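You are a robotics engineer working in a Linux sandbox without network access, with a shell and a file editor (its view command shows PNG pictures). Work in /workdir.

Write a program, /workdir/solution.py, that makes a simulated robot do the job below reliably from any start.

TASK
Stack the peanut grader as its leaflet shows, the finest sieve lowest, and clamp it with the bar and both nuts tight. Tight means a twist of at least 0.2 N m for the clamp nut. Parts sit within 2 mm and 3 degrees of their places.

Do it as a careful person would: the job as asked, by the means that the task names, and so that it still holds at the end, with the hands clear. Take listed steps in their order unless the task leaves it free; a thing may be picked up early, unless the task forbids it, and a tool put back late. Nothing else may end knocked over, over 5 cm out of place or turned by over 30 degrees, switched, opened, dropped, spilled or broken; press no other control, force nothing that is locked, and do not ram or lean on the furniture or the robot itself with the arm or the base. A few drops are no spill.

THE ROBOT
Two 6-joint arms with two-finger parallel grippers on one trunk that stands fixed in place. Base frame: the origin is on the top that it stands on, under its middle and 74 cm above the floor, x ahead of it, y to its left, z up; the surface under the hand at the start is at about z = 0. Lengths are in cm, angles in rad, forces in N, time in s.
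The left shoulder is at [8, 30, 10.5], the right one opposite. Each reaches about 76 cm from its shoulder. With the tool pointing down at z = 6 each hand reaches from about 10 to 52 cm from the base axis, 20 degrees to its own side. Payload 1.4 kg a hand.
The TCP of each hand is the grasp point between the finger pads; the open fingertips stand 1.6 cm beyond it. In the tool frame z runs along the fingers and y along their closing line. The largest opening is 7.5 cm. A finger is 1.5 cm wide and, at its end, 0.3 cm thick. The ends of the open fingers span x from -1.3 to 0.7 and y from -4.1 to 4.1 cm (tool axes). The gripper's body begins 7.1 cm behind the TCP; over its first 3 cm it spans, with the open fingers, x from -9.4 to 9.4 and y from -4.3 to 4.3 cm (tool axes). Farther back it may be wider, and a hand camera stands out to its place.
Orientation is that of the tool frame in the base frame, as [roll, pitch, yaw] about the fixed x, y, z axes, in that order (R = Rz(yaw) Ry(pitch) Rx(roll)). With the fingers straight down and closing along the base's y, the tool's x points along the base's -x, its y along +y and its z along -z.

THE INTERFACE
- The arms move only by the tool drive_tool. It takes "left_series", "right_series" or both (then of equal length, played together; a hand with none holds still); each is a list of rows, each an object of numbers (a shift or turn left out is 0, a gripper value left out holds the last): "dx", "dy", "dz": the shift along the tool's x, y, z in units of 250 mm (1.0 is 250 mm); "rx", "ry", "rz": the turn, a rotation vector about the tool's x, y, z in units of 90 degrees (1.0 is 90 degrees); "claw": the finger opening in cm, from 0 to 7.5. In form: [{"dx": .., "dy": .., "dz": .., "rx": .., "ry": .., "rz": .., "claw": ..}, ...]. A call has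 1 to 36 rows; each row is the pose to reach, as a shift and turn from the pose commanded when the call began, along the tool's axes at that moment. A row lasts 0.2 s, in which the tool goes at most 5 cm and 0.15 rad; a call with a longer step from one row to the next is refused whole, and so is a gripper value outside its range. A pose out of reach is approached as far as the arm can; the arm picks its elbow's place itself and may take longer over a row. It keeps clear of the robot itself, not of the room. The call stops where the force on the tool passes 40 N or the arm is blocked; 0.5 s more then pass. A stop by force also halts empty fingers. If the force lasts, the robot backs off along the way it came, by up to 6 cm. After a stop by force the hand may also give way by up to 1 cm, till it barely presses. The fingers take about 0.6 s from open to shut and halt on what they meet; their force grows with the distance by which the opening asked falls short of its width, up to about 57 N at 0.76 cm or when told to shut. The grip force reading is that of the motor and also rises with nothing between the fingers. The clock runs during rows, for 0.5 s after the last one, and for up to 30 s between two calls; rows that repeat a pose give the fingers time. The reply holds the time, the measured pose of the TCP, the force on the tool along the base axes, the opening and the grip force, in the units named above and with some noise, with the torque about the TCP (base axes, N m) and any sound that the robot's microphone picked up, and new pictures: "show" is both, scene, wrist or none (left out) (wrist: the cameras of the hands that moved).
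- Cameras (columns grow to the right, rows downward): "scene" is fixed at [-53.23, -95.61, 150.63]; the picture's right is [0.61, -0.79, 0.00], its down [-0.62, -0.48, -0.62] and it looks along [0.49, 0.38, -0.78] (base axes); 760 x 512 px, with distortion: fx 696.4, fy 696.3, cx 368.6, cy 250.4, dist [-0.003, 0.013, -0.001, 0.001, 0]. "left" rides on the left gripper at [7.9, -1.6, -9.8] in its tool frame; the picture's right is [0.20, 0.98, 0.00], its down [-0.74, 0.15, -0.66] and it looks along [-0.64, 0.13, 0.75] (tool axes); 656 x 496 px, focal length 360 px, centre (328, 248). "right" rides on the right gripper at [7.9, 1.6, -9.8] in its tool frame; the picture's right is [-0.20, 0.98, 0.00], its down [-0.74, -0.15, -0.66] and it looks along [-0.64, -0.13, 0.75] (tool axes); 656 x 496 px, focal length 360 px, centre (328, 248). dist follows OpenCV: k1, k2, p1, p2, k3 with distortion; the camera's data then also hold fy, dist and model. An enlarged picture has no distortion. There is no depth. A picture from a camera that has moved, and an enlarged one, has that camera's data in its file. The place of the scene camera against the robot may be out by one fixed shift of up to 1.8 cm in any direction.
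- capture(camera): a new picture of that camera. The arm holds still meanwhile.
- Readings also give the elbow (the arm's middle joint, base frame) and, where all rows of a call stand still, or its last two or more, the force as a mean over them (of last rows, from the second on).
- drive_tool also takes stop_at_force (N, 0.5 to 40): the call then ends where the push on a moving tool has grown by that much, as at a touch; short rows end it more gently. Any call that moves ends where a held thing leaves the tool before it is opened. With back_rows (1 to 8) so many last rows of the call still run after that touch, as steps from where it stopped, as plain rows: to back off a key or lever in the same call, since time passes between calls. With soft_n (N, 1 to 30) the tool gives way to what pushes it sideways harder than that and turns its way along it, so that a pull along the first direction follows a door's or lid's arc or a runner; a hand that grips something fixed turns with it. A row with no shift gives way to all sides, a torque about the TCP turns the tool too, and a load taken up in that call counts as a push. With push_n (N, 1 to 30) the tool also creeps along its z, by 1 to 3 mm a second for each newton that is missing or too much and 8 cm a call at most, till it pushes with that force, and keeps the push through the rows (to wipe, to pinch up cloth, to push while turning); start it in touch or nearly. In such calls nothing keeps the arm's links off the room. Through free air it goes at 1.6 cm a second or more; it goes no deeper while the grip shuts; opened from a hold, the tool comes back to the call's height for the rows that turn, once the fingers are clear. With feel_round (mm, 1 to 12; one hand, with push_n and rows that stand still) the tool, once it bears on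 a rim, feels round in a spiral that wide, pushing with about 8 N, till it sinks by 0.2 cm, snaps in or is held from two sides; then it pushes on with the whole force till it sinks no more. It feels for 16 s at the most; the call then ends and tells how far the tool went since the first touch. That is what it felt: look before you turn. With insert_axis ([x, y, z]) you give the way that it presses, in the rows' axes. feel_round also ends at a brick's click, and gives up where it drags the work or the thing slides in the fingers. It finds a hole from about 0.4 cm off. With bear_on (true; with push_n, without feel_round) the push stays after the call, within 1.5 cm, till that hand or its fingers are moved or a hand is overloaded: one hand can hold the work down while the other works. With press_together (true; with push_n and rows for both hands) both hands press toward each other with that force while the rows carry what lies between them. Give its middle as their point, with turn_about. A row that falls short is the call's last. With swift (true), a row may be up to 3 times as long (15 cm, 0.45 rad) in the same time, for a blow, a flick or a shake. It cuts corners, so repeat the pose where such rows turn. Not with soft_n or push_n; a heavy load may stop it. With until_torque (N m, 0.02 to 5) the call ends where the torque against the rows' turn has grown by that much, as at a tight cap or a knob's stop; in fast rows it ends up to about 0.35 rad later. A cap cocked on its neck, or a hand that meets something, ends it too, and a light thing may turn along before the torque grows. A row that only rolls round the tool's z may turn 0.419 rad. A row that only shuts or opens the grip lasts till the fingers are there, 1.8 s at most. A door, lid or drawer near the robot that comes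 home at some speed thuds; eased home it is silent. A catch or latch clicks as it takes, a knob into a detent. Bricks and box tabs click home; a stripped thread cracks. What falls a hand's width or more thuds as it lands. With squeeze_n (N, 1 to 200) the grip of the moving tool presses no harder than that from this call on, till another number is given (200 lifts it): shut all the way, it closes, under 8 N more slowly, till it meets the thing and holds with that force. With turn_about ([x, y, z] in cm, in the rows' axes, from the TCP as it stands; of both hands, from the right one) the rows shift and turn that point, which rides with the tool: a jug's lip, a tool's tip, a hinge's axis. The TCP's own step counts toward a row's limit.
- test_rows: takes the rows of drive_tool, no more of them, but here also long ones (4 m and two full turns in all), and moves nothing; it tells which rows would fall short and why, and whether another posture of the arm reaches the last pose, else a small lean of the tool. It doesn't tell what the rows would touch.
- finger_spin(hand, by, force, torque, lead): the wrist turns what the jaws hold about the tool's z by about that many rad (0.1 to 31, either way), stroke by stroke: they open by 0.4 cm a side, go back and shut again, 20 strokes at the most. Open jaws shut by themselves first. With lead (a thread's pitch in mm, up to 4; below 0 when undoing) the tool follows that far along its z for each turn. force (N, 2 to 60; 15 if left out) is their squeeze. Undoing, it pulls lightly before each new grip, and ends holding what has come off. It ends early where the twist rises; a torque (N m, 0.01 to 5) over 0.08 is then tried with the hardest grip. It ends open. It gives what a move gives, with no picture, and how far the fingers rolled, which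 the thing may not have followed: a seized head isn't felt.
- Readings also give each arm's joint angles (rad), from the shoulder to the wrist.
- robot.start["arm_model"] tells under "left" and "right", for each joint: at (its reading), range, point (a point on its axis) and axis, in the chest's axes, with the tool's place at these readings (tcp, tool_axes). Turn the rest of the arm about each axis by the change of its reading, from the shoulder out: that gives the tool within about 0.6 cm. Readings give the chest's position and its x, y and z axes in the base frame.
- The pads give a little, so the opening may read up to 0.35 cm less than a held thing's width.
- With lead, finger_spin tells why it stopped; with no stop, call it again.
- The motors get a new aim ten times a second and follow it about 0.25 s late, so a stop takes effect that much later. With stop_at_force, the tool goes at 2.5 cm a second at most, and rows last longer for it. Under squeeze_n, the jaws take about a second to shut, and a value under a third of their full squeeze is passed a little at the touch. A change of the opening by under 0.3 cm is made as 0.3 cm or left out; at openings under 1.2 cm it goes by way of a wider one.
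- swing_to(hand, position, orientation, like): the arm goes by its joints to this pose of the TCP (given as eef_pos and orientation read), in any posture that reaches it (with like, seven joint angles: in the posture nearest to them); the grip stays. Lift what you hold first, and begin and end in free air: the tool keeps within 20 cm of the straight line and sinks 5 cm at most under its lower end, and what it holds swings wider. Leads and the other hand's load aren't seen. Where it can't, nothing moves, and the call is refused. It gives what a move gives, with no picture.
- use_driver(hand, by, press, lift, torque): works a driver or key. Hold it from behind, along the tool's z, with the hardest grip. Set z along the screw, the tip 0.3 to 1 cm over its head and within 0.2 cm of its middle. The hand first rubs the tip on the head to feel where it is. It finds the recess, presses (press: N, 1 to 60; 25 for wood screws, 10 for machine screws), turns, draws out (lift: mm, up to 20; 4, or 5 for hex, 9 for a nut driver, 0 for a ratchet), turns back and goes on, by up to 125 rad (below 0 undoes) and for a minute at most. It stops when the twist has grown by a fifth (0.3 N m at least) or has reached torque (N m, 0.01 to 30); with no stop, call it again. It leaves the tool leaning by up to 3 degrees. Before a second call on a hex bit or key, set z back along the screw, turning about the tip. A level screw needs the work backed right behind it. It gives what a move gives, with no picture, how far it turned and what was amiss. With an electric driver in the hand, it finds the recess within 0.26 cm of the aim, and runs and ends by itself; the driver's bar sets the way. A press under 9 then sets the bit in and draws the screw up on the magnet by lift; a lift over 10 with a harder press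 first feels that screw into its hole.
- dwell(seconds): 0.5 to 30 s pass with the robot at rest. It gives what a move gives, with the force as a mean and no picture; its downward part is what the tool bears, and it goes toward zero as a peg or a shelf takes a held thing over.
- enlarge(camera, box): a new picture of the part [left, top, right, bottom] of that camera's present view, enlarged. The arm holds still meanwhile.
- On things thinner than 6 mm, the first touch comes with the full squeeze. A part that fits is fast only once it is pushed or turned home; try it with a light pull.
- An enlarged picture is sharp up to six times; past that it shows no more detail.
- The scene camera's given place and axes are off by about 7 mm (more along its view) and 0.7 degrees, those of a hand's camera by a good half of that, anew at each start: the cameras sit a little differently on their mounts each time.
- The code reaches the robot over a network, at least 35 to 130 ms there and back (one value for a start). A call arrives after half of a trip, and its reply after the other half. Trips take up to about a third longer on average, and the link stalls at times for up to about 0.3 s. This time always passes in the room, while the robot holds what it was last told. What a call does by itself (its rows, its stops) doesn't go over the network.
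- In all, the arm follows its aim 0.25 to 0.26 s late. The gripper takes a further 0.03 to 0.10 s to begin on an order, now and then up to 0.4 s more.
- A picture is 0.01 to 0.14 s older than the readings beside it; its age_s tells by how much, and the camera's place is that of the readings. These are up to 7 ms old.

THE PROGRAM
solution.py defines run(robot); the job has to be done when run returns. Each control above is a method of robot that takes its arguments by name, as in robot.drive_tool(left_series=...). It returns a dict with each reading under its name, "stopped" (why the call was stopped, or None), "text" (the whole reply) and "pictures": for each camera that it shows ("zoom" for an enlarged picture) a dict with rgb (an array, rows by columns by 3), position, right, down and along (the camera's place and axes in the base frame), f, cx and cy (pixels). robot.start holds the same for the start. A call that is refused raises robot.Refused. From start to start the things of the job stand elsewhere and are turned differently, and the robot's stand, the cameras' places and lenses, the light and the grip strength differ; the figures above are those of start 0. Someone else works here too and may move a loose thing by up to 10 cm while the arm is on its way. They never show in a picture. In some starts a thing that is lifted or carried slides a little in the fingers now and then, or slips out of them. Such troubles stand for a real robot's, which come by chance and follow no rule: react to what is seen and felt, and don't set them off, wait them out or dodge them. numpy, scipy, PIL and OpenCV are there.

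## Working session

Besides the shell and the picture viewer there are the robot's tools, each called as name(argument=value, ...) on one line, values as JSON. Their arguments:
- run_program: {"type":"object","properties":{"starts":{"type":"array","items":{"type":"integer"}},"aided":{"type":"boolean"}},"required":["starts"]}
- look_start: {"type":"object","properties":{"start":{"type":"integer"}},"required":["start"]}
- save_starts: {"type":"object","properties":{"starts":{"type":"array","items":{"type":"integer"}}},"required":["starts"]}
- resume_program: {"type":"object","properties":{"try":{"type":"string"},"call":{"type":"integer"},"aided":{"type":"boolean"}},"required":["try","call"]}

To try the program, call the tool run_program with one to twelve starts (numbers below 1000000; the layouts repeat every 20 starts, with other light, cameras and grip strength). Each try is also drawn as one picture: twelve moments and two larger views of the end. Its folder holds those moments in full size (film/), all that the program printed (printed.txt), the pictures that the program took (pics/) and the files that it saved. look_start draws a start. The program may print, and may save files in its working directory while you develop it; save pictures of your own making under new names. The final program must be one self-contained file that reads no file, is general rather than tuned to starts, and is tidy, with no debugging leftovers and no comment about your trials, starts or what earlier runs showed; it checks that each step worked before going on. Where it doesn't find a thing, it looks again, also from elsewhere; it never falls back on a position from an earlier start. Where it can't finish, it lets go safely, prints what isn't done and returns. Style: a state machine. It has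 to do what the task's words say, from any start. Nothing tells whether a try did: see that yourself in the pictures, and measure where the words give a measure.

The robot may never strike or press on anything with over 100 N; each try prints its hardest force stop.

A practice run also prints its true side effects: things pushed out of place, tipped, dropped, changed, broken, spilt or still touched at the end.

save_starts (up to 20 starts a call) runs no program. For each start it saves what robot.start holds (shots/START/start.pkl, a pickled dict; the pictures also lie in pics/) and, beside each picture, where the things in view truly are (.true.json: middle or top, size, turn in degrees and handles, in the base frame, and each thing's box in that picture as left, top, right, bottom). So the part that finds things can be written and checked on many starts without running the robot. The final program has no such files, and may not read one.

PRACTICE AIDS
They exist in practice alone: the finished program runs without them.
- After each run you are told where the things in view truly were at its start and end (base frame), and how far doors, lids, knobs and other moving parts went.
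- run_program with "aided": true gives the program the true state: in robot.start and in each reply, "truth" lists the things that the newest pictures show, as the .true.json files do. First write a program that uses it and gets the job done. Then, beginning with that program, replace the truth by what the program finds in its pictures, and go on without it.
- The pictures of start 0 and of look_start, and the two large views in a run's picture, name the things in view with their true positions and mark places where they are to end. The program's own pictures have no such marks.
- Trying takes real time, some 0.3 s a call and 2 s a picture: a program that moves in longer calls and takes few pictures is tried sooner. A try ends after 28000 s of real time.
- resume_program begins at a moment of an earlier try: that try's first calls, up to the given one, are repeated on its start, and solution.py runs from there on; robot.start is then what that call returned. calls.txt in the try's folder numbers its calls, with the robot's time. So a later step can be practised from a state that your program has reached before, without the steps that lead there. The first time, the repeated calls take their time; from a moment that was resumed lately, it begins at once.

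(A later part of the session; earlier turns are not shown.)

```bash
cd /workdir; cat src/50_vision.py
```

```text
# ---------------------------------------------------------------------------------------------------
# Vision: shapes are laid over pictures, scored by their edges and colours, and fitted

DIRECTIONS = 8
COLOURS = ("red", "yellow", "green", "blue", "slate", "steel", "black", "wood")


def ramp(value, zero, one):
    return np.clip((value - zero) / (one - zero), 0, 1)


def white_balance(rgb):
    """Gains that make the pale parts of a picture grey."""
    pixels = rgb.reshape(-1, 3).astype(np.float32) + 1
    pale = pixels[(pixels.min(1) > 0.76 * pixels.max(1)) & (pixels.max(1) > 90) & (pixels.max(1) < 250)]
    if len(pale) < 2000:
        return np.ones(3, np.float32)
    return np.median(pale.mean(1, keepdims=True) / pale, axis=0)


def colour_maps(rgb):
    """How well each pixel matches each of COLOURS, from 0 to 1."""
    hue, saturation, value = cv2.split(cv2.cvtColor(cv2.GaussianBlur(rgb.astype(np.float32) / 255, (0, 0), 1.0),
                                                    cv2.COLOR_RGB2HSV))

    def near(middle, width):
        return ramp(np.abs(wrap(hue - middle, 360)), width + 8, width)

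    lit = ramp(value, 0.06, 0.12)
    yellow = near(50, 11) * ramp(saturation + 0.02 * (hue - 42), 0.72, 0.86) * lit
    surround = cv2.resize(cv2.blur(cv2.dilate(value[::4, ::4], np.ones((15, 15))), (9, 9)), value.shape[::-1])
    dark = ramp(value / np.maximum(surround, 0.35), 0.42, 0.28)
    return [near(0, 11) * ramp(saturation, 0.45, 0.6) * lit, yellow,
            near(112, 32) * ramp(saturation, 0.33, 0.47) * lit, near(222, 18) * ramp(saturation, 0.25, 0.55) * lit,
            near(205, 40) * ramp(saturation, 0.03, 0.12) * ramp(saturation, 0.62, 0.5) * ramp(value, 0.8, 0.65) * lit,
            ramp(saturation, 0.36, 0.22) * (1 - dark), dark * ramp(saturation * value, 0.14, 0.07),
            near(35, 12) * ramp(saturation, 0.22, 0.34) * (1 - yellow) * lit]


def camera_pose(picture):
    left, _, right = np.linalg.svd(np.column_stack([picture["right"], picture["down"], picture["along"]]))
    return pose(left @ right, picture["position"])


class Shot:
    """A picture with its camera's pose; parts that the robot covers can be blanked."""

    def __init__(self, picture, camera, gains):
        self.rgb, self.focal, self.camera, self.gains = picture["rgb"], picture["f"], camera, gains
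        self.centre = np.array([picture["cx"], picture["cy"]]) - 0.5
        smooth = cv2.GaussianBlur(np.log(self.rgb.astype(np.float32) + 20), (0, 0), 0.9)
        self.gradient = [cv2.Scharr(smooth, -1, dx, 1 - dx) / 32 for dx in (1, 0)]
        self.free = np.pad(np.ones(np.subtract(self.rgb.shape[:2], 6), np.uint8), 3)
        self.pyramid = []

    def pixels(self, points):
        local = apply(inverse(self.camera), points)
        return self.centre + self.focal * local[..., :2] / np.maximum(local[..., 2:], 0.5)

    def depth(self, points):
        return (points - self.camera[:3, 3]) @ self.camera[:3, 2]

    def shows(self, points):
        column, row = np.clip(np.round(self.pixels(points)), 0, np.subtract(self.free.shape[::-1], 1)).astype(int).T
        return (self.free[row, column] > 0) & (self.depth(points) > 2)

    def blank_hull(self, points, border):
        hull = cv2.convexHull(self.pixels(points).astype(np.int32))
        cv2.fillConvexPoly(self.free, hull, 0)
        cv2.polylines(self.free, [hull], True, 0, 2 * border)

    def blank_balls(self, balls):
        for ball, pixel, depth in zip(balls, self.pixels(balls[:, :3]), self.depth(balls[:, :3])):
            if depth > 2 * ball[3]:
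                cv2.circle(self.free, pixel.astype(int).tolist(), int(self.focal * ball[3] / depth), 0, -1)

    def maps(self, level):
        """Evidence for each edge direction and colour, at the picture's size halved level times."""
        if not self.pyramid:
            edges = [edge_strength(*self.gradient, np.cos(angle), np.sin(angle))[0]
                     for angle in np.arange(DIRECTIONS) * np.pi / DIRECTIONS]
            edges = [(edge / (edge + 0.04) * self.free).astype(np.float32) for edge in edges]
            colours, free = colour_maps(self.rgb * self.gains), self.free.astype(np.float32)
            for _ in range(6):
                edges = [cv2.dilate(edge, np.ones((3, 3))) for edge in edges]
                soft = np.array([cv2.GaussianBlur(edge, (0, 0), 1.0) for edge in edges])
                layers = np.concatenate([soft - 0.5 * soft.mean(0) - 0.15, np.array(colours) - 0.5]) * free
                self.pyramid.append(np.pad((100 * layers).astype(np.int8), ((0, 0), (1, 1), (1, 1))))
                edges = [edge[::2, ::2] for edge in edges]
                colours, free = [cv2.pyrDown(colour.astype(np.float32)) for colour in colours], cv2.pyrDown(free)
        return self.pyramid[min(level, 5)], 2 ** min(level, 5)

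    def nearest_edges(self, pixels, normals, reach):
        """For each pixel, how far along its normal an edge lies, and how clear that edge is."""
        shifts = np.arange(-reach - 1, reach + 1.01, 0.5)
        where = (pixels[:, None] + normals[:, None] * shifts[:, None]).astype(np.float32)
        gradient = [cv2.remap(part, where, None, cv2.INTER_LINEAR) for part in self.gradient]
        strength, across = edge_strength(*gradient, normals[:, None, :1], normals[:, None, 1:])
        peaks = np.zeros_like(strength)
        peaks[:, 2:-2] = strength[:, 2:-2] * (across[:, 2:-2] >= across[:, 3:-1]) * (across[:, 2:-2] > across[:, 1:-3])
        clear = peaks / (peaks + 0.03) * (peaks > 0.008)
        rows, best = np.arange(len(pixels)), np.maximum((clear * np.exp(-(shifts / reach) ** 2)).argmax(1), 2)
        before, peak, after = (across[rows, best + step] for step in (-2, 0, 2))
        fine = np.clip(0.5 * (after - before) / np.maximum(2 * peak - before - after, 1e-6), -0.5, 0.5)
        return shifts[best] + fine, clear[rows, best]


def edge_strength(dx, dy, cos, sin):
    across, along = (np.sqrt(np.einsum("...i,...i", part, part)) for part in (dx * cos + dy * sin, dx * sin - dy * cos))
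    return np.maximum(across - 1.3 * along, 0), across


class Overlay:
    """What a shot would show of some things in a scene, moved as one about a pivot."""

    def __init__(self, shot, scene, names, pivot, shapes=SHAPES):
        self.shot, self.pivot = shot, pose(np.eye(3), pivot)
        eye = shot.camera[:3, 3]
        rows, layers, weights = [], [], []
        for name in names:
            shape, frame = shapes[name], scene[name]
            lines = shape.edges + [flanks(tube, apply(inverse(frame), eye), count) for tube, count in shape.outlines]
            for label, part in [(None, np.vstack(lines))] + list(shape.spots.items()):
                rows.append(np.hstack([apply(frame, part[:, :3]), part[:, 3:] @ frame[:3, :3].T]))
                layer = -1 if label is None else DIRECTIONS + COLOURS.index(label.split()[-1])
                weight = 2.5 if label is None else -0.5 if label.startswith("not") else 1.0
                layers.append(np.full(len(part), layer))
                weights.append(np.full(len(part), weight))
        rows, layers, weights = np.vstack(rows), np.concatenate(layers), np.concatenate(weights)
        own = np.ones(len(rows), bool)
        for name in names:
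            own &= ~hidden(shapes[name].solids, scene[name], rows[:, :3], eye)
        for layer, weight in set(zip(layers, weights)):
            group = (layers == layer) & (weights == weight)
            weights[group] /= max(1, (group & own).sum())
        self.edge_count = (own & (layers < 0)).sum()
        for name in set(scene) - set(names) - {"board"}:
            own &= ~hidden(shapes[name].solids, scene[name], rows[:, :3], eye)
        own &= shot.depth(rows[:, :3]) > 2
        self.points, self.tangents = rows[own, :3] - pivot, rows[own, 3:]
        self.layers, self.weights = layers[own], weights[own]
        self.is_edge = self.layers < 0
        normals = self.project(np.zeros(6))[2]
        self.layers[self.is_edge] = np.round(bearing(normals) * DIRECTIONS / np.pi) % DIRECTIONS

    def project(self, step):
        """The edge points' places, pixels and normals, and how their pixels move along these with the step."""
        frame, shot = nudged(self.pivot, step), self.shot
        points = apply(frame, self.points[self.is_edge])
        pixels = shot.pixels(points)
        normals = (shot.pixels(points + 0.01 * self.tangents[self.is_edge] @ frame[:3, :3].T) - pixels)[:, ::-1] * [1, -1]
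        normals /= norm(normals)[:, None] + 1e-12
        rates = np.column_stack([normals * shot.focal, -((pixels - shot.centre) * normals).sum(1)])
        rates = rates @ shot.camera[:3, :3].T / np.maximum(shot.depth(points), 2)[:, None]
        return points, pixels, normals, np.hstack([rates, np.cross(points - frame[:3, 3], rates)])

    def evidence(self, steps, tolerance):
        """How much the picture speaks for each of the steps, allowing for so many pixels."""
        maps, scale = self.shot.maps(int(max(0, round(np.log2(tolerance / 2)))))
        lens = np.column_stack([np.eye(3)[:, :2] * self.shot.focal / scale, [*(self.shot.centre / scale + 1.5), 1]])
        matrices = (lens @ (inverse(self.shot.camera) @ nudged(self.pivot, steps))[:, :3]).astype(np.float32)
        homogeneous = np.vstack([self.points.T, np.ones(len(self.points))]).astype(np.float32)
        u, v, w = (matrices[:, row] @ homogeneous for row in range(3))
        w = np.maximum(w, 0.5)
        _, height, width = maps.shape
        cells = np.clip(v / w, 0, height - 1).astype(np.int32) * width + np.clip(u / w, 0, width - 1).astype(np.int32)
        return maps.ravel()[cells + (self.layers * height * width).astype(np.int32)] @ (self.weights / 100).astype(np.float32)

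    def polish(self, step, prior, reaches=(4, 3, 2, 2)):
        """Fit the edges from a nearby step; prior is the inverse covariance of steps about zero."""
        information, matched = prior, np.zeros(0)
        for reach in reaches:
            points, pixels, normals, rates = self.project(step)
            shown = self.shot.shows(points)
            if shown.sum() < 8:
                return Fit(step, np.linalg.inv(prior), -1.0, 0.0, 0.0)
            noise = np.hypot(0.6, 0.025 * self.shot.focal / self.shot.depth(points[shown]))
            gaps, clear = self.shot.nearest_edges(pixels[shown], normals[shown], max(reach, round(np.median(noise))))
            rates, change = rates[shown], np.zeros(6)
            for _ in range(3):
                misfit = (gaps - rates @ change) / noise
                weights = clear / noise ** 2 / (1 + (2 * misfit / reach) ** 2) * min(1, 40 / len(gaps))
                information = prior + rates.T @ (rates * weights[:, None])
                change = np.linalg.solve(information, rates.T @ (weights * gaps) - prior @ step)
            step = offset(self.pivot, nudged(nudged(self.pivot, step), change))
            matched = np.minimum(1, 2 * clear) * (np.abs(misfit) < 1.5)
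        seen = len(matched) / self.edge_count
        return Fit(step, np.linalg.inv(information), self.evidence(step[None], 2 * np.median(noise))[0], matched.mean(), seen)


@dataclass
class Fit:
    """A step of a shape, its covariance, the evidence for it, and the shares of edges matched and in view."""
    step: np.ndarray
    covariance: np.ndarray
    evidence: float
    matched: float
    seen: float
    frame: np.ndarray = None

    @property
    def merit(self):
        return self.evidence + 1.5 * self.matched * self.seen


def spread(shift, lift, tilt, yaw):
    return np.diag(np.square([shift, shift, lift, tilt * DEG, tilt * DEG, yaw * DEG]))


def locate(shot, scene, names, covariance, frame=None, shapes=SHAPES):
    """Find things near their places in the scene; covariance is that of the frame that they move with."""
    frame = scene[names[0]] if frame is None else frame
    overlay = Overlay(shot, scene, names, frame[:3, 3], shapes)
    prior = np.linalg.inv(covariance)
    points, _, _, rates = overlay.project(np.zeros(6))
    inside = norm(shot.pixels(points) - shot.centre) < 1.3 * norm(shot.centre)
    if inside.sum() < 8:
        return Fit(np.zeros(6), covariance, -1.0, 0.0, 0.0, frame)
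    metric = rates[inside].T @ rates[inside] / inside.sum()
    tolerance = 2.0
    while np.linalg.det(np.eye(6) + covariance @ metric / tolerance ** 2) > 60 ** 2:
        tolerance *= 2
    steps = 1.2 * RANDOM.normal(size=(2500, 6)) @ np.linalg.cholesky(covariance).T
    while tolerance >= 2:
        jitter = np.linalg.cholesky(np.linalg.inv(2 * prior + 2 * metric / tolerance ** 2)).T
        for scale in (1.0, 0.6):
            scores = overlay.evidence(steps, tolerance) - 0.004 * ((steps @ prior) * steps).sum(1)
            best = steps[np.argsort(-scores)[:60 if tolerance > 2 else 20]]
            steps = np.vstack([best, best[RANDOM.integers(len(best), size=700)] + scale * RANDOM.normal(size=(700, 6)) @ jitter])
        tolerance /= 2
    fit = max((overlay.polish(step, prior) for step in best[::4]),
              key=lambda each: each.merit - 0.004 * each.step @ prior @ each.step)
    found = nudged(frame, fit.step)
    moved = scene | {name: found @ inverse(frame) @ scene[name] for name in names}
    last = Overlay(shot, moved, names, found[:3, 3], shapes)
    last.points = apply(pose(frame[:3, :3] @ found[:3, :3].T, np.zeros(3)), last.points)
    last.tangents, last.pivot = last.tangents @ found[:3, :3] @ frame[:3, :3].T, overlay.pivot
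    fit = last.polish(fit.step, prior, (3, 2, 2))
    fit.frame = nudged(frame, fit.step)
    return fit


def attitudes(name, tumbled=False):
    """The orientations in which to look for a thing: upright, or also leaning, on its side and upside down."""
    if name == "board":
        return turn(2, np.arange(80, 101, 2.5) * DEG)
    if not SHAPES[name].round:
        yaws, rolls = grid(np.arange(-90, 90, 7.5) * DEG, [0, np.pi / 2] if tumbled else [0])
        return turn(2, yaws) @ turn(0, rolls)
    rings = ((0, 1), (18, 6), (45, 8), (90, 12), (160, 6), (180, 1)) if tumbled else ((0, 1),)
    return np.concatenate([turn(2, np.arange(count) * 2 * np.pi / count) @ turn(1, tilt * DEG) for tilt, count in rings])


def centre_of(name, frame):
    return apply(frame, SHAPES[name].height / 2 * UP)


def scan(shot, scene, name, middle, half, z, count=4, tumbled=False):
    """The likeliest poses of a thing that lies at height z within a rectangle, best first."""
    shape = SHAPES[name]
    pace = min(1.0, 0.3 * shape.radius) * (2 if name == "board" else 1)
    cell = 14.0
    across = np.arange(pace / 2 - cell / 2, cell / 2, pace)
    steps = np.zeros((len(across) ** 2, 6))
    steps[:, :2] = np.column_stack(grid(across, across))
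    hits = []
    counts = np.ceil(2 * np.asarray(half) / cell)
    for x, y in zip(*grid(*(centre + cell * (np.arange(n) - (n - 1) / 2) for centre, n in zip(middle, counts)))):
        place = np.array([x, y, z])
        rays = shot.camera[:3, 3] - place - steps[:, :3]
        usable = (rays[:, 2] > 0.36 * norm(rays)) | (name == "stand")
        for other, at in scene.items():
            if other in PARTS and other != name and SHAPES[other].round and shape.round and at[2, 3] < 3 and not tumbled:
                usable &= norm(place[:2] + steps[:, :2] - at[:2, 3]) > 0.6 * (SHAPES[other].radius + shape.radius)
        if name != "board" and not (shot.shows(place + steps[:, :3]) & usable).any():
            continue
        tolerance = max(2.0, 0.8 * pace * shot.focal / max(shot.depth(place), 12))
        for rot in attitudes(name, tumbled):
            sag = (shape.radius if shape.round else 0) * norm(rot[:2, 2]) + shape.height * max(0, -rot[2, 2])
            frame = pose(rot, place + sag * UP)
            scores = np.where(usable, Overlay(shot, {name: frame}, [name], place).evidence(steps, tolerance), -9)
            hits += [(scores[index], shifted(frame, steps[index, :3])) for index in np.argsort(-scores)[:3] if scores[index] > -9]
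    poses = []
    for _, frame in sorted(hits, key=lambda hit: -hit[0])[:300]:
        if len(poses) < count and all(norm(offset(frame, kept) * [1, 1, 0, 7, 7, 7]) > 2.5 for kept in poses):
            poses.append(frame)
    return poses


def finger_shape(opening):
    """The outline of the two fingers, in the tool's frame."""
    corners = np.array([[0.68, -0.04, 1.31], [-0.58, -0.03, 1.22], [-4.66, 0.2, -3.31], [0.71, 0.26, 1.5],
                        [0.73, 0.76, -1.3], [0.69, 2.39, -5.11], [0.73, 0.34, -5.51]]) + [0, opening / 2, 0]
    lines = ((0, 1, 5), (1, 2, 20), (3, 4, 16), (4, 5, 20), (0, 6, 10))
    return Shape([], [segment(corners[a] * [1, side, 1], corners[b] * [1, side, 1], count)
                      for side in (1, -1) for a, b, count in lines], [], {})


def gripper_hulls(opening):
    """Convex pieces that cover the gripper as its own camera sees it, in the tool's frame."""
    levels = ((1.6, -0.6, 0.3), (-1.3, -2.9, 0.78), (-5.4, -6.5, 2.65), (-6.5, -7.5, 2.75))
    hulls = [[(x, side * (opening / 2 + y), z) for z, far, thick in pair for x in (0.73, far) for y in (0, thick)]
             for side in (1, -1) for pair in zip(levels, levels[1:])]
    half = max(4.3, opening / 2 + 2.7)
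    return [np.array(hull) for hull in hulls + [list(zip(*grid([0.75, -9.4], [-half, half], [-5.6, -7.5])))]]
```

```bash
cd /workdir; cat src/60_arm.py src/70_eyes.py
```

```text
# ---------------------------------------------------------------------------------------------------
# Driving the arms

FRICTION = np.array([0.006, 0.022, 0.02, 0.026, 0.019, 0.017])
SQUEEZE = 200


class Arm:
    """One arm. Its joints are soft, so commands lead the wanted angles by what friction holds back."""

    def __init__(self, robot, hand):
        self.robot, self.hand, self.reply = robot, hand, robot.start
        picture = robot.start["pictures"][hand]
        self.given_mount = inverse(self.reading) @ camera_pose(picture)
        self.mount, self.offsets = self.given_mount, np.zeros(6)
        self.gains = white_balance(picture["rgb"])
        self.lag = np.array([-FRICTION, FRICTION])
        self.command = None
        self.load = None

    @property
    def reading(self):
        rot = Rotation.from_euler("xyz", self.reply[self.hand + "_orientation"]).as_matrix()
        return pose(rot, self.reply[self.hand + "_eef_pos"])

    @property
    def joints(self):
        return joints_for(self.hand, self.reading)

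    @property
    def tool(self):
        """Where the tool truly is, as far as the calibration knows."""
        return forward(self.hand, self.joints + self.offsets)

    @property
    def opening(self):
        return self.reply[self.hand + "_opening"]

    @property
    def twist(self):
        """The torque on the tool about the vertical."""
        return self.reply[self.hand + "_wrist_torque"][2]

    def commanded(self):
        """The commanded pose; where that is unknown, the arm is first told to stay as it is."""
        if self.command is None:
            here, keys = self.reading, ("_eef_pos", "_orientation", "_joint angles")
            position, orientation, like = (list(self.reply[self.hand + key]) for key in keys)
            try:
                self.reply = self.robot.swing_to(hand=self.hand, position=position, orientation=orientation, like=like)
            except self.robot.Refused:
                pass
            self.command = here
        return self.command

    def send(self, commands, claw=None, **options):
        commands = through(self.commanded(), commands, 4.5, 0.14)
        for first in range(0, len(commands), 36):
            batch = commands[first:first + 36]
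            steps = offset(np.eye(4), inverse(self.command) @ batch) / ([25] * 3 + [np.pi / 2] * 3)
            rows = [dict(zip(("dx", "dy", "dz", "rx", "ry", "rz"), step.tolist())) for step in steps]
            if claw is not None:
                rows[0]["claw"] = float(claw)
            self.reply = self.robot.drive_tool(**{self.hand + "_series": rows}, **options)
            self.command = batch[-1]
            if self.reply["stopped"] or "out of reach" in self.reply["text"]:
                self.command = None
                raise Trouble(f"the {self.hand} hand was stopped ({self.reply['stopped'] or 'out of reach'})")

    def follow(self, tools, free=True):
        """Move through true tool poses. In free air, the friction is learnt from where the joints come to rest."""
        push = joints_for(self.hand, self.commanded()) - self.joints
        held, run, commands = self.joints, np.zeros(6), []
        for aim in joints_for(self.hand, np.asarray(tools)) - self.offsets:
            change = np.where(np.abs(aim - held) > 0.0015, aim - held, 0)
            push = np.where(change == 0, 0.5 * push, np.where(change > 0, self.lag[1], self.lag[0]))
            run, held = np.where(run * change > 0, run, 0) + change, held + change
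            commands.append(np.clip(held + push, JOINT_LOW + 0.01, JOINT_HIGH - 0.01))
        self.send(forward(self.hand, np.array(commands + commands[-1:] * 2)))
        if free:
            if norm(self.tool[:3, 3] - tools[-1][:3, 3]) > 2.0:
                raise Trouble(f"the {self.hand} hand is held back")
            observed = commands[-1] - self.joints
            for lag, sign in zip(self.lag, (-1, 1)):
                sound = (sign * run > 0.012) & (np.abs(observed - sign * FRICTION) < FRICTION)
                lag[sound] += 0.5 * (observed - lag)[sound]

    def line(self, goal, shift=1.5, free=True):
        self.follow(straight(self.tool, goal, shift), free)

    def settle(self, goal, tolerance=0.07, tries=5):
        """Creep up on a pose in free air."""
        aim = joints_for(self.hand, goal) - self.offsets
        for _ in range(tries):
            error = offset(self.tool, goal)
            if norm(error[:3]) < tolerance and norm(error[3:]) < tolerance / 9:
                break
            short = aim - self.joints
            push = joints_for(self.hand, self.commanded()) - self.joints
            lag = np.where(short > 0, self.lag[1], self.lag[0])
            push = np.where(np.abs(short) > 0.0012, np.where(push / lag > 0.7, push, 0.8 * lag) + short, 0.6 * push)
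            self.send([forward(self.hand, self.joints + push)] * 2)

    def relax(self):
        """Stop pushing: command the pose that the arm has."""
        self.send([self.reading])

    def open(self, opening):
        if abs(self.opening - opening) > 0.25:
            self.send([self.commanded()] * 2, claw=opening, squeeze_n=SQUEEZE)

    def shut(self, squeeze=SQUEEZE):
        self.send([self.commanded()] * 2, claw=0, squeeze_n=squeeze)

    def shot(self, picture, masked=True):
        tool = self.tool
        shot = Shot(picture, tool @ self.mount, self.gains)
        shot.arm, shot.joints = self, self.joints
        for hull in gripper_hulls(self.opening) if masked else ():
            shot.blank_hull(apply(tool, hull), 5)
        return shot

    def look(self):
        self.send([self.commanded()], show="wrist")
        return self.shot(self.reply["pictures"][self.hand])


class Calibration:
    """A Kalman filter over each arm's joint offsets and camera mount, and the stand's place and turn."""

    def __init__(self, world):
        self.world = world
        self.state = np.zeros(27)
        self.covariance = np.diag(np.square(([0.03] * 6 + [0.35] * 3 + [0.009] * 3) * 2 + [1, 1, 1]))

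    @staticmethod
    def part(arm):
        return slice(0, 12) if arm.hand == "left" else slice(12, 24)

    def tool(self, shot, state):
        return forward(shot.arm.hand, shot.joints + state[..., self.part(shot.arm)][..., :6])

    def camera(self, shot, state):
        return self.tool(shot, state) @ nudged(shot.arm.given_mount, state[..., self.part(shot.arm)][..., 6:])

    @staticmethod
    def stand(state):
        return flat(state[..., 24], state[..., 25], BOARD_TOP, state[..., 26])

    def reset_stand(self, frame, shift, yaw):
        """Start anew from a guess at the stand's pose."""
        self.state[24:] = *frame[:2, 3], bearing(frame[:3, 0])
        self.covariance[24:], self.covariance[:, 24:] = 0, 0
        self.covariance[24:, 24:] = np.diag(np.square([shift, shift, yaw]))
        self.publish()

    def loosen(self, shift, yaw):
        """Allow for the stand having been pushed a little."""
        self.covariance[24:, 24:] += np.diag(np.square([shift, shift, yaw]))

    def linearised(self, shot, expected, seen, state):
        """The misfit between a frame that the state expects and the camera saw, its slopes, and the joints' play."""
        states = state + 1e-5 * np.vstack([np.zeros(27), np.eye(27)])
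        misfits = offset(expected(states), self.camera(shot, states) @ inverse(shot.camera) @ seen)
        slopes = (misfits[1:] - misfits[0]).T / 1e-5
        joints = slopes[:, self.part(shot.arm)][:, :6]
        return misfits[0], slopes, joints @ joints.T * 0.003 ** 2 + spread(0.04, 0.04, 0.15, 0.15)

    def doubt(self, shot):
        """The covariance of the stand's pose as a shot would show it."""
        _, slopes, play = self.linearised(shot, self.stand, self.stand(self.state), self.state)
        return slopes @ self.covariance @ slopes.T + play

    def observe(self, shot, expected, fit):
        state = self.state
        for _ in range(3):
            misfit, slopes, play = self.linearised(shot, expected, fit.frame, state)
            gain = self.covariance @ slopes.T @ np.linalg.inv(slopes @ self.covariance @ slopes.T + play + 2 * fit.covariance)
            state = self.state - gain @ (misfit + slopes @ (self.state - state))
        self.state, self.covariance = state, self.covariance - gain @ slopes @ self.covariance
        self.publish()

    def publish(self):
        world = self.world
        for arm in world.arms.values():
            own = self.state[self.part(arm)]
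            arm.offsets, arm.mount = own[:6], nudged(arm.given_mount, own[6:])
        if "stand" in world.things:
            change = self.stand(self.state) @ inverse(world.things["stand"])
            for name in ["stand"] + world.built:
                world.things[name] = change @ world.things[name]
# ---------------------------------------------------------------------------------------------------
# Finding and measuring things

WORK_MIDDLE, WORK_HALF = (35.0, 0.0), (28.0, 49.0)


def is_sound(fit, matched=0.45, seen=0.2):
    return fit.matched > matched and fit.seen > seen and fit.evidence > 0.55 * fit.seen


def best_of(fits):
    return max(fits, key=lambda fit: fit.merit, default=None)


class Eyes:
    """Keeps the world's things up to date from the three cameras."""

    def __init__(self, robot, world):
        self.robot, self.world = robot, world
        self.calibration = Calibration(world)
        picture = robot.start["pictures"]["scene"]
        self.scene_camera, self.scene_gains = camera_pose(picture), white_balance(picture["rgb"])
        self.empty_places = []

    def scene_shot(self, picture):
        shot = Shot(picture, self.scene_camera, self.scene_gains)
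        for arm in self.world.arms.values():
            shot.blank_balls(arm_balls(arm.hand, arm.joints + arm.offsets, arm.opening))
        return shot

    def overview(self, count=2):
        """The work area from the scene camera, put together from count by count enlarged pictures."""
        whole = self.robot.start["pictures"]["scene"]
        size = np.array(whole["rgb"].shape[1::-1])
        corners = np.column_stack(grid([6, 62], self.middle()[1] + np.array([-50, 50]), [0, 5]))
        pixels = np.clip(Shot(whole, self.scene_camera, self.scene_gains).pixels(corners), 0, size)
        span = size * np.clip((np.ptp(pixels, axis=0) / size).max(), 0.4, 1)
        first, tile = np.clip((pixels.min(0) + pixels.max(0) - span) / 2, 0, size - span), span / count
        tiles = [[self.robot.enlarge(camera="scene", box=np.r_[corner, corner + tile].tolist())["pictures"]["zoom"]
                  for corner in (first + tile * [column, row] for column in range(count))] for row in range(count)]
        rgb = np.vstack([np.hstack([picture["rgb"] for picture in row]) for row in tiles])
        return self.scene_shot(tiles[0][0] | {"rgb": rgb})

    def middle(self):
        return self.world.things["board"][:2, 3] if "board" in self.world.things else WORK_MIDDLE

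    def calibrate_mount(self, arm, picture):
        shapes = {"fingers": finger_shape(arm.opening)}
        shot = arm.shot(picture, masked=False)
        fit = locate(shot, {"fingers": arm.tool}, ["fingers"], spread(0.45, 0.45, 0.7, 0.7), shapes=shapes)
        if fit.matched > 0.5:
            self.calibration.observe(shot, lambda state: self.calibration.tool(shot, state), fit)

    def guess_stand(self, shot):
        """A first idea of board and stand from the scene camera; tells how clear the stand was."""
        things = self.world.things
        things.pop("stand", None)
        fit = None
        for name, middle, half, z in (("board", WORK_MIDDLE, (14, 35), 0), ("stand", None, (14, 28), BOARD_TOP)):
            guesses = scan(shot, things, name, middle or self.middle(), half, z)
            fit = best_of(locate(shot, things | {name: frame}, [name], spread(1.2, 0.01, 0.2, 4)) for frame in guesses)
            if fit is None:
                raise Trouble(f"the {name} is not in sight")
            things[name] = fit.frame
        self.calibration.reset_stand(fit.frame, 2.5, 4 * DEG)
        return fit

    def see_stand(self, shot):
        """Find the stand, with what is built on it, where it is expected."""
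        scene = self.world.things | self.carried(shot.arm)
        names = [name for name in ["stand"] + self.world.built
                 if name not in NUTS and shot.shows(apply(scene[name], SHAPES[name].edges[0][:, :3])).mean() > 0.2]
        if "stand" not in names:
            scene["posts"], names = scene.pop("stand"), ["posts"] + names
        fit = locate(shot, scene, names, 2 * self.calibration.doubt(shot) + spread(0.1, 0.05, 0.2, 0.4))
        return fit if is_sound(fit, seen=0.1) else None

    def seek_stand(self, shot):
        """Look for the stand all round the place where it was thought to be."""
        things, calibration = self.world.things, self.calibration
        names = ["stand"] + self.world.built
        fits = []
        for guess in [things["stand"]] + scan(shot, {}, "stand", things["stand"][:2, 3], (14, 14), BOARD_TOP):
            guess = flat(*guess[:3, 3], bearing(things["stand"][:3, 0]) + wrap(offset(things["stand"], guess)[5], np.pi))
            scene = {name: guess @ inverse(things["stand"]) @ things[name] for name in names}
            for doubt in (spread(1.5, 1.2, 2.5, 5), spread(0.7, 0.7, 2, 3)):
                fits.append(locate(shot, scene | self.carried(shot.arm), names, doubt))
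                scene = {name: fits[-1].frame @ inverse(scene["stand"]) @ scene[name] for name in names}
        fit = best_of(fits)
        if not is_sound(fit, 0.55):
            return None
        step = offset(things["stand"], fit.frame)
        if step @ np.linalg.solve(calibration.doubt(shot) + fit.covariance, step) > 30:
            calibration.reset_stand(fit.frame, 3.0, 5 * DEG)
        return fit

    def learn_stand(self, shot, seek=True):
        """Take the stand from a hand camera's shot; gives its pose as that shot shows it, or None."""
        fit = self.see_stand(shot) or (self.seek_stand(shot) if seek else None)
        if fit is None:
            return None
        arm, mount = shot.arm, shot.arm.mount
        self.calibration.observe(shot, self.calibration.stand, fit)
        if arm.load is not None:
            arm.load.frame = arm.mount @ inverse(mount) @ arm.load.frame
        old, shot.camera = shot.camera, self.calibration.camera(shot, self.calibration.state)
        return shot.camera @ inverse(old) @ fit.frame

    def refine_board(self, shots, doubt):
        things = self.world.things
        for shot in shots:
            fit = locate(shot, things, ["board"], doubt + spread(0.2, 0.15, 0.15, 0.3))
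            if is_sound(fit, 0.4, 0.03):
                things["board"], doubt = flat(*fit.frame[:2, 3], 0, bearing(fit.frame[:3, 0])), fit.covariance

    def align_scene_camera(self, shot):
        """Correct the scene camera's pose by board and stand, which the hands have measured."""
        for doubt in (spread(2.5, 1.0, 0.8, 1.5), spread(0.6, 0.6, 0.5, 0.5)):
            fit = locate(shot, self.world.things, ["board", "stand"], doubt)
            if is_sound(fit, 0.3):
                self.scene_camera = shot.camera = self.world.things["board"] @ inverse(fit.frame) @ shot.camera

    @staticmethod
    def carried(arm):
        return {} if arm.load is None else {arm.load.name: arm.tool @ arm.load.frame}

    def edge_gap(self, frame):
        """How far inside the board's edge a place lies."""
        x, y, _ = apply(inverse(self.world.things["board"]), frame[:3, 3])
        return min(38 - abs(x), 17 - abs(y))

    def resting(self, name, frame):
        """The poses in which a thing may lie at about this place: flat, or leaning on the board's edge."""
        shape, board, gap = SHAPES[name], self.world.things["board"], self.edge_gap(frame)
        x, y, yaw = *frame[:2, 3], bearing(frame[:3, 0])
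        poses = [flat(x, y, BOARD_TOP if gap > -1 else 0, yaw)]
        if -shape.radius < gap < 1.5 and name not in NUTS:
            along, across, _ = apply(inverse(board), frame[:3, 3])
            out = board[:3, 0] * np.sign(along) if 38 - abs(along) < 17 - abs(across) else board[:3, 1] * np.sign(across)
            out = out if shape.round else frame[:3, 0] * np.sign(out @ frame[:3, 0])
            poses.append(pose(upright(UP + 0.2 * out) @ turn(2, yaw), [x, y, 0.19 * shape.radius if shape.round else 1.1]))
        return poses

    def search(self, name, shots, middle=None, half=WORK_HALF):
        """The best fit of a loose part in some shots, or None."""
        others = {other: frame for other, frame in self.world.things.items() if other != name}
        middle = (WORK_MIDDLE[0], self.middle()[1]) if middle is None else middle
        fits = []
        for shot in shots:
            eye = shot.camera[:3, 3]
            for guess in scan(shot, others, name, middle, half, 1.0, 3):
                for frame in self.resting(name, guess):
                    slide = (guess[:3, 3] - eye) * (frame[2, 3] - guess[2, 3]) / (guess[2, 3] - eye[2])
                    doubt = spread(0.2 + 0.1 * SHAPES[name].radius, 0.2, 1 + 3 * (slant(frame) > 0), 0.01 if SHAPES[name].round else 4)
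                    fits.append(locate(shot, others | {name: shifted(frame, slide * [1, 1, 0])}, [name], doubt))
        return best_of(fit for fit in fits if is_sound(fit, 0.3, 0.3) and self.is_open_place(name, fit.frame))

    def spot(self, name, shots, middle=None, half=WORK_HALF):
        """Search shots for a loose part and note its place; gives whether it was found."""
        self.world.things.pop(name, None)
        fit = self.search(name, shots, middle, half)
        if fit is not None:
            self.world.things[name] = fit.frame
        return fit is not None

    def tumbled(self, name, shot, middle, half, heights=(1.0,)):
        """The best fit of a part that may lie in any way, or None."""
        others = {other: frame for other, frame in self.world.things.items() if other != name}
        size = SHAPES[name].radius
        fits = []
        for z in heights:
            for frame in scan(shot, others, name, middle, half, z, 10, tumbled=True):
                for doubt in (spread(0.2 * size, 0.2 * size, 10, 10), spread(0.07 * size, 0.07 * size, 4, 4)):
                    pivot = pose(frame[:3, :3], centre_of(name, frame))
                    fit = locate(shot, others | {name: frame}, [name], doubt, pivot)
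                    fit.frame = frame = fit.frame @ inverse(pivot) @ frame
                fits.append(fit)
        return best_of(fit for fit in fits if is_sound(fit, 0.5, 0.3) and self.is_open_place(name, fit.frame))

    def review(self, shot):
        """Follow up loose parts that the shot no longer shows in their places; gives whether any had moved."""
        things, moved = self.world.things, False
        for name in PARTS:
            if name in self.world.built or name not in things or things[name][2, 3] > 2 * BOARD_TOP:
                continue
            old = locate(shot, things, [name], spread(0.7, 0.3, 1, 0.01 if SHAPES[name].round else 3))
            if old.seen > 0.5 and not is_sound(old, 0.6):
                new = self.search(name, [shot], things[name][:2, 3], (14, 14))
                if new is not None and is_sound(new, 0.6) and new.merit > old.merit + 0.6:
                    things[name], moved = new.frame, True
        return moved

    def is_open_place(self, name, frame):
        """Whether a part can lie here: not in the place of another, and not where a close look showed none."""
        shape, centre = SHAPES[name], centre_of(name, frame)
        if any(SHAPES[other].height == shape.height and norm(place - centre) < 2 for other, place in self.empty_places):
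            return False
        return centre[2] > -1 and all(norm(centre_of(other, at) - centre) > min(2.2, 0.45 * shape.radius + 0.9)
                                      for other, at in self.world.things.items()
                                      if other in PARTS and other != name and SHAPES[other].radius == shape.radius)

    def measure(self, name, shot):
        """A close look at a part before it is gripped; gives whether it is there."""
        things, shape = self.world.things, SHAPES[name]
        frame = things[name]
        yaw = 0.01 if shape.round and slant(frame) < TUMBLED else 4
        guesses = [(frame, spread(0.7, 0.3, 1.0 if slant(frame) < 2 * DEG else 4, yaw))]
        if frame[2, 3] < 2 * BOARD_TOP and self.edge_gap(frame) < shape.radius + 1:
            guesses += [(rest, spread(0.7, 0.3, 4, yaw)) for rest in self.resting(name, frame)]
        fit = best_of(locate(shot, things | {name: guess}, [name], doubt) for guess, doubt in guesses)
        if not is_sound(fit, 0.55, 0.4):
            fit = best_of([fit, locate(shot, things, [name], spread(1.3, 0.8, 7, yaw))])
        if name in NUTS and not is_sound(fit, 0.8, 0.4):
            fit = best_of(each for each in (fit, self.tumbled(name, shot, frame[:2, 3], (7, 7))) if each is not None)
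        if is_sound(fit, 0.45, 0.3):
            things[name] = fit.frame
        return is_sound(fit, 0.45, 0.3)

    def in_hand(self, arm, shot):
        """Measure how the load lies in the fingers; gives whether it was seen there."""
        name = arm.load.name
        tool = shot.camera @ inverse(arm.mount)
        frame = tool @ clamped(arm.load)
        grip = pose(frame[:3, :3], apply(tool, np.array([0, 0, 0.8])))
        axes = np.kron(np.eye(2), tool[:3, :3])
        fits = []
        for scale in (1, 3, 4, 5, 6, 7):
            slack = np.array([0.15, 0.02, 0.15, 0.4 * DEG, 1.8 * DEG, 0.4 * DEG]) * scale + [0, 0.02, 0, 0.4 * DEG, 0, 0.4 * DEG]
            fits.append(locate(shot, self.world.things | {name: frame}, [name], axes @ np.diag(slack ** 2) @ axes.T, grip))
            if is_sound(fits[-1], 0.7):
                break
        fit = best_of(fits)
        if is_sound(fit):
            arm.load.frame = inverse(tool) @ fit.frame @ inverse(grip) @ frame
        return is_sound(fit)

    def placed(self, name, shot, stand, expected):
        """A part's pose on the stand, in the stand's axes, from a shot that shows the stand at that pose; or None."""
        change = stand @ inverse(self.world.things["stand"])
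        scene = {other: change @ frame for other, frame in self.world.things.items()} | {name: stand @ expected}
        yaw = 0.01 if SHAPES[name].round else 2
        fit = locate(shot, scene, [name], spread(0.2, 0.2, 1.5, yaw))
        if not is_sound(fit, 0.7):
            fit = best_of([fit, locate(shot, scene, [name], spread(0.6, 0.6, 5, 3 * yaw))])
        return inverse(stand) @ fit.frame if is_sound(fit, 0.45) else None
```

```bash
cd /workdir; sed -n 1,290p src/80_job.py
```

```text
# ---------------------------------------------------------------------------------------------------
# The job, as a state machine: each state is a method that gives the next state

NESTING = RING_HEIGHT - SKIRT
NUT_SEAT = SHOULDER + BAR_HEIGHT
NUT_SQUEEZES = (30, 42, SQUEEZE)
SLIP_TWIST, TIGHT_TWIST, LEAST_TWIST = 0.14, 0.38, 0.28
MOST_TROUBLES, MOST_SETBACKS, MOST_STROKES = 25, 14, 150
WIDTHS = {"lid": (2.2, 3.0), "bar": (1.9, 2.7), **{name: (2.2, 3.1) for name in NUTS},
          **{name: (0.12, 0.9) for name in STACK[:-1]}}


@dataclass
class Spin:
    """How the turning of a nut stands.

    Idle is the twist that a stroke reads with empty fingers; drift is how the nut seems to move along a stroke.
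    """
    stroke: Stroke
    idle: float = 0.0
    nut: np.ndarray = None
    drift: np.ndarray = None
    count: int = 0
    slips: int = 0


class Job:
    def __init__(self, robot):
        self.robot = robot
        self.world = World()
        self.world.arms = {hand: Arm(robot, hand) for hand in SIDE}
        self.eyes = Eyes(robot, self.world)
        self.shots = []
        self.name = None
        self.plan = None
        self.tight = []
        self.setbacks = {}
        self.calibrated = False
        self.target = None
        self.trouble = None
        self.troubles = 0
        self.last_seen = None
        self.spin = None
        self.strokes = 0

    def work(self):
        state = self.survey
        while state is not None:
            try:
                state = state()
            except (Trouble, self.robot.Refused) as trouble:
                self.trouble, state = trouble, self.recover

    # ----- shared moves

    def travel(self, arm, goal, want=2.5):
        self.make_way(arm)
        arm.follow(self.world.route(arm, goal, want))

    def is_parked(self, arm):
        return norm(offset(arm.tool, rest_pose(self.world, arm))[:3]) < 6

    def park(self, arm):
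        if not self.is_parked(arm):
            arm.follow(self.world.route(arm, rest_pose(self.world, arm), 3.0))

    def park_both(self):
        for arm in sorted(self.world.arms.values(), key=lambda arm: abs(arm.tool[1, 3])):
            self.park(arm)

    def make_way(self, arm):
        for other in self.world.arms.values():
            if other is not arm:
                self.park(other)

    def view(self, arm, target, nearest, farthest, merit):
        """Take a picture of a point from the pose that merit likes best; None if the arm can't see it."""
        self.make_way(arm)
        tools = view_poses(self.world, arm, target, nearest, farthest, arm.opening)
        if len(tools) == 0:
            return None
        self.travel(arm, tools[np.argmax(merit(tools))], 3.0)
        return arm.look()

    # ----- getting to know the place

    def survey(self):
        """Find board and stand roughly, and lift the hands above the posts."""
        eyes, pictures = self.eyes, self.robot.start["pictures"]
        for arm in self.world.arms.values():
            eyes.calibrate_mount(arm, pictures[arm.hand])
        eyes.guess_stand(eyes.scene_shot(pictures["scene"]))
        seen = False
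        for arm in self.world.arms.values():
            if norm(arm.tool[:2, 3] - self.world.things["stand"][:2, 3]) < 24:
                seen |= eyes.learn_stand(arm.shot(pictures[arm.hand])) is not None
        for arm in self.world.arms.values():
            arm.open(2.0)
            arm.follow(self.world.route(arm, rest_pose(self.world, arm, 26.0), ROOMY))
        if not seen:
            eyes.guess_stand(eyes.overview())
        return self.calibrate

    def calibrate(self):
        """Let each hand's camera see the stand from several sides, till its joint offsets are known."""
        things = self.world.things
        for arm in self.world.arms.values():
            used = []

            def merit(tools):
                joints = joints_for(arm.hand, tools)
                fresh = np.min([norm(joints - old) for old in used] + [np.full(len(tools), 1.3)], axis=0)
                return fresh - 0.15 * norm(joints - arm.joints) - 9 * (len(used) < 1) * (tools[:, 2, 3] < 24)

            for _ in range(9):
                shot = self.view(arm, things["stand"][:3, 3] + 4 * UP, 22, 38, merit)
                if shot is not None and self.eyes.learn_stand(shot) is not None:
                    used.append(shot.joints)
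                    self.shots.append(shot)
                if len(used) == 4:
                    break
            else:
                raise Trouble(f"the {arm.hand} camera does not find the stand")
        self.calibrated = True
        return self.take_stock

    def take_stock(self):
        """Find the board exactly, and every part that the pictures so far and an overview show."""
        eyes = self.eyes
        self.park_both()
        for shot in self.shots:
            shot.camera = eyes.calibration.camera(shot, eyes.calibration.state)
        eyes.refine_board(self.shots, spread(2.5, 0.01, 0.01, 1.5))
        overview = eyes.overview()
        eyes.align_scene_camera(overview)
        for name in SIEVES + ("lid", "pan", "bar") + NUTS:
            eyes.spot(name, [overview] + self.shots)
        self.shots = []
        return self.choose

    # ----- picking a part up

    def choose(self):
        """Take up the first piece of the job that is not done yet."""
        for self.name in PARTS:
            if self.name not in self.world.built:
                self.park_both()
                self.eyes.review(self.eyes.overview(1))
                return self.reach if self.name in self.world.things else self.find
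            if self.name in NUTS and self.name not in self.tight:
                return self.take_nut
        return self.finish

    def find(self):
        """Look for the part where it was last, then in an overview, then with the hands' cameras everywhere."""
        eyes, name = self.eyes, self.name
        self.world.things.pop(name, None)
        place, self.last_seen = self.last_seen, None
        if place is not None and self.examine(place):
            return self.reach
        self.park_both()
        overview = eyes.overview()
        eyes.review(overview)
        flat_fit = eyes.search(name, [overview])
        if flat_fit is not None and is_sound(flat_fit, 0.6):
            self.world.things[name] = flat_fit.frame
            return self.reach
        fits = [eyes.tumbled(name, overview, (WORK_MIDDLE[0], eyes.middle()[1]), WORK_HALF), flat_fit]
        sweep = apply(self.world.things["board"], vector(*grid([-36, -18, 0, 18, 36], [-15, 15]), 0))
        for target in [fit.frame[:3, 3] for fit in fits if fit is not None] + list(sweep[np.argsort(sweep[:, 1])]):
            if self.examine(target):
                return self.reach
        eyes.empty_places = []
        raise Trouble(f"the {name} is nowhere to be seen")

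    def examine(self, place):
        """Look down on a place with a hand's camera; gives whether the part was found about there."""
        world, name = self.world, self.name
        heights = [1.0, 3.0]
        if norm(place[:2] - world.things["stand"][:2, 3]) < 10 and world.built:
            heights.append(world.things[world.built[-1]][2, 3] + 2.5)
        target = np.r_[place[:2], 0.4 * heights[-1]]
        for arm in sorted(world.arms.values(), key=lambda arm: norm(target - arm_base(arm.hand))):
            shot = self.view(arm, target, 22, 32, lambda tools: -(tools @ arm.mount)[:, 2, 2] + RANDOM.uniform(0, 0.15, len(tools)))
            if shot is not None:
                fit = self.eyes.tumbled(name, shot, place[:2], (21, 21), heights)
                if fit is not None:
                    world.things[name] = fit.frame
                    return True
        return False

    def seats(self):
        """The poses in which the part may end, in the stand's axes."""
        things, name = self.world.things, self.name
        if name in STACK:
            level = STACK.index(name)
            below = apply(inverse(things["stand"]), things[STACK[level - 1] if level else "stand"][:3, 3])
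            return [flat(*0.5 * below[:2], PLATE_TOP + NESTING * level)]
        if name == "bar":
            return [flat(0, 0, SHOULDER)]
        taken = [apply(inverse(things["stand"]), things[nut][:3, 3])[0] for nut in NUTS if nut in self.world.built]
        return [flat(x, 0, NUT_SEAT) for x in (POST_X, -POST_X) if all(x * other < 0 for other in taken)]

    def grip(self):
        plan = self.plan
        frame, heading = self.world.things[plan.name], plan.heading
        if slant(frame) > TUMBLED:
            return tumbled_grip(frame, heading, plan.lean)
        if plan.name == "bar":
            headings = headings_for("bar", frame, 5)
            heading = headings[np.abs(wrap(headings - heading)).argmin()]
        return grip_pose(plan.name, frame, heading, plan.lean, plan.side)

    def reach(self):
        """Choose a grip, go above it and look whether the part lies as thought."""
        world, name = self.world, self.name
        stand, thought = world.things["stand"], world.things[name]
        self.park_both()
        if slant(thought) < TUMBLED:
            plan = plan_transfer(world, name, [stand @ seat for seat in self.seats()])
        elif name in NUTS:
            plan = plan_righting(world, name)
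        else:
            raise Trouble(f"the {name} has fallen over")
        self.plan, plan.goal = plan, inverse(stand) @ plan.goal
        plan.arm.open(grip_opening(name))
        self.travel(plan.arm, shifted(self.grip(), HOVER * UP))
        shot = plan.arm.look()
        if not self.eyes.measure(name, shot):
            self.eyes.empty_places.append((name, centre_of(name, thought)))
            self.note_setback()
            return self.reach if self.eyes.spot(name, [shot], thought[:2, 3], (14, 14)) else self.find
        self.eyes.review(shot)
        frame = world.things[name]
        rooms = world.clearance(plan.arm, shifted(self.grip(), DESCENT), grip_opening(name), touch=world.bearers(frame) | {name})
        if norm(frame[:3, 3] - thought[:3, 3]) > 1.5 or frame[:3, 2] @ thought[:3, 2] < np.cos(20 * DEG) or rooms.min() < 0:
            self.note_setback()
            return self.reach
        return self.grasp

    def grasp(self):
        """Close the fingers on the part, lift it and see how it lies in them."""
        world, name, arm = self.world, self.name, self.plan.arm
        grip = self.grip()
        arm.line(shifted(grip, 3.2 * UP))
        arm.settle(shifted(grip, 3.2 * UP), 0.15, 2)
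        if not self.eyes.measure(name, arm.look()) or norm(offset(grip, self.grip())[:3]) > 1:
            raise Trouble(f"the {name} has moved")
        grip = self.grip()
        arm.follow(through(arm.tool, shifted(grip, np.outer([2.4, 0.3, 0], UP)), 0.8))
        arm.shut(NUT_SQUEEZES[0] if name in NUTS else SQUEEZE)
        if not self.holds(arm):
            raise Trouble(f"the fingers missed the {name}")
        arm.load = Load(name, inverse(grip) @ world.things.pop(name))
        arm.line(shifted(arm.tool, (HOVER - 2) * UP))
        if not (self.holds(arm) and self.eyes.in_hand(arm, arm.look())):
            raise Trouble(f"the {name} is not in the hand")
        return self.carry

    def holds(self, arm):
        least, most = WIDTHS[self.name]
        return least < arm.opening < most

    # ----- putting it in its place

    def seat_tool(self, stand):
        return tool_for(self.plan.arm.load, stand @ self.plan.goal, self.plan.hold)

    def sight(self, sure=True):
        """Measure load and stand in one picture; gives the step from the load to its goal."""
        arm = self.plan.arm
        shot = arm.look()
        if not (self.holds(arm) and self.eyes.in_hand(arm, shot)):
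            raise Trouble(f"the {self.name} is not in the hand")
        stand = self.eyes.learn_stand(shot, sure)
        if stand is None and sure:
            raise Trouble("the stand is out of sight")
        self.target = self.seat_tool(self.world.things["stand"] if stand is None else stand)
        return offset(arm.tool @ arm.load.frame, self.target @ arm.load.frame)

    def carry(self):
        """Bring the part to where its way in begins."""
        world, plan, arm = self.world, self.plan, self.plan.arm
        stand = world.things["stand"]
        goal = stand @ plan.goal
        if plan.final and plan.name in NUTS:
            stroke = best_stroke(world, [arm], [plan.lean], shifted(goal, UP))
            self.spin, plan.hold = Spin(stroke), inverse(goal) @ stroke.tools(goal)[0]
        self.target = self.seat_tool(stand)
        shifts = approach(plan.name, arm.hand, self.target, plan.side, stand) if plan.final else np.outer([2.5, 0], UP)
```

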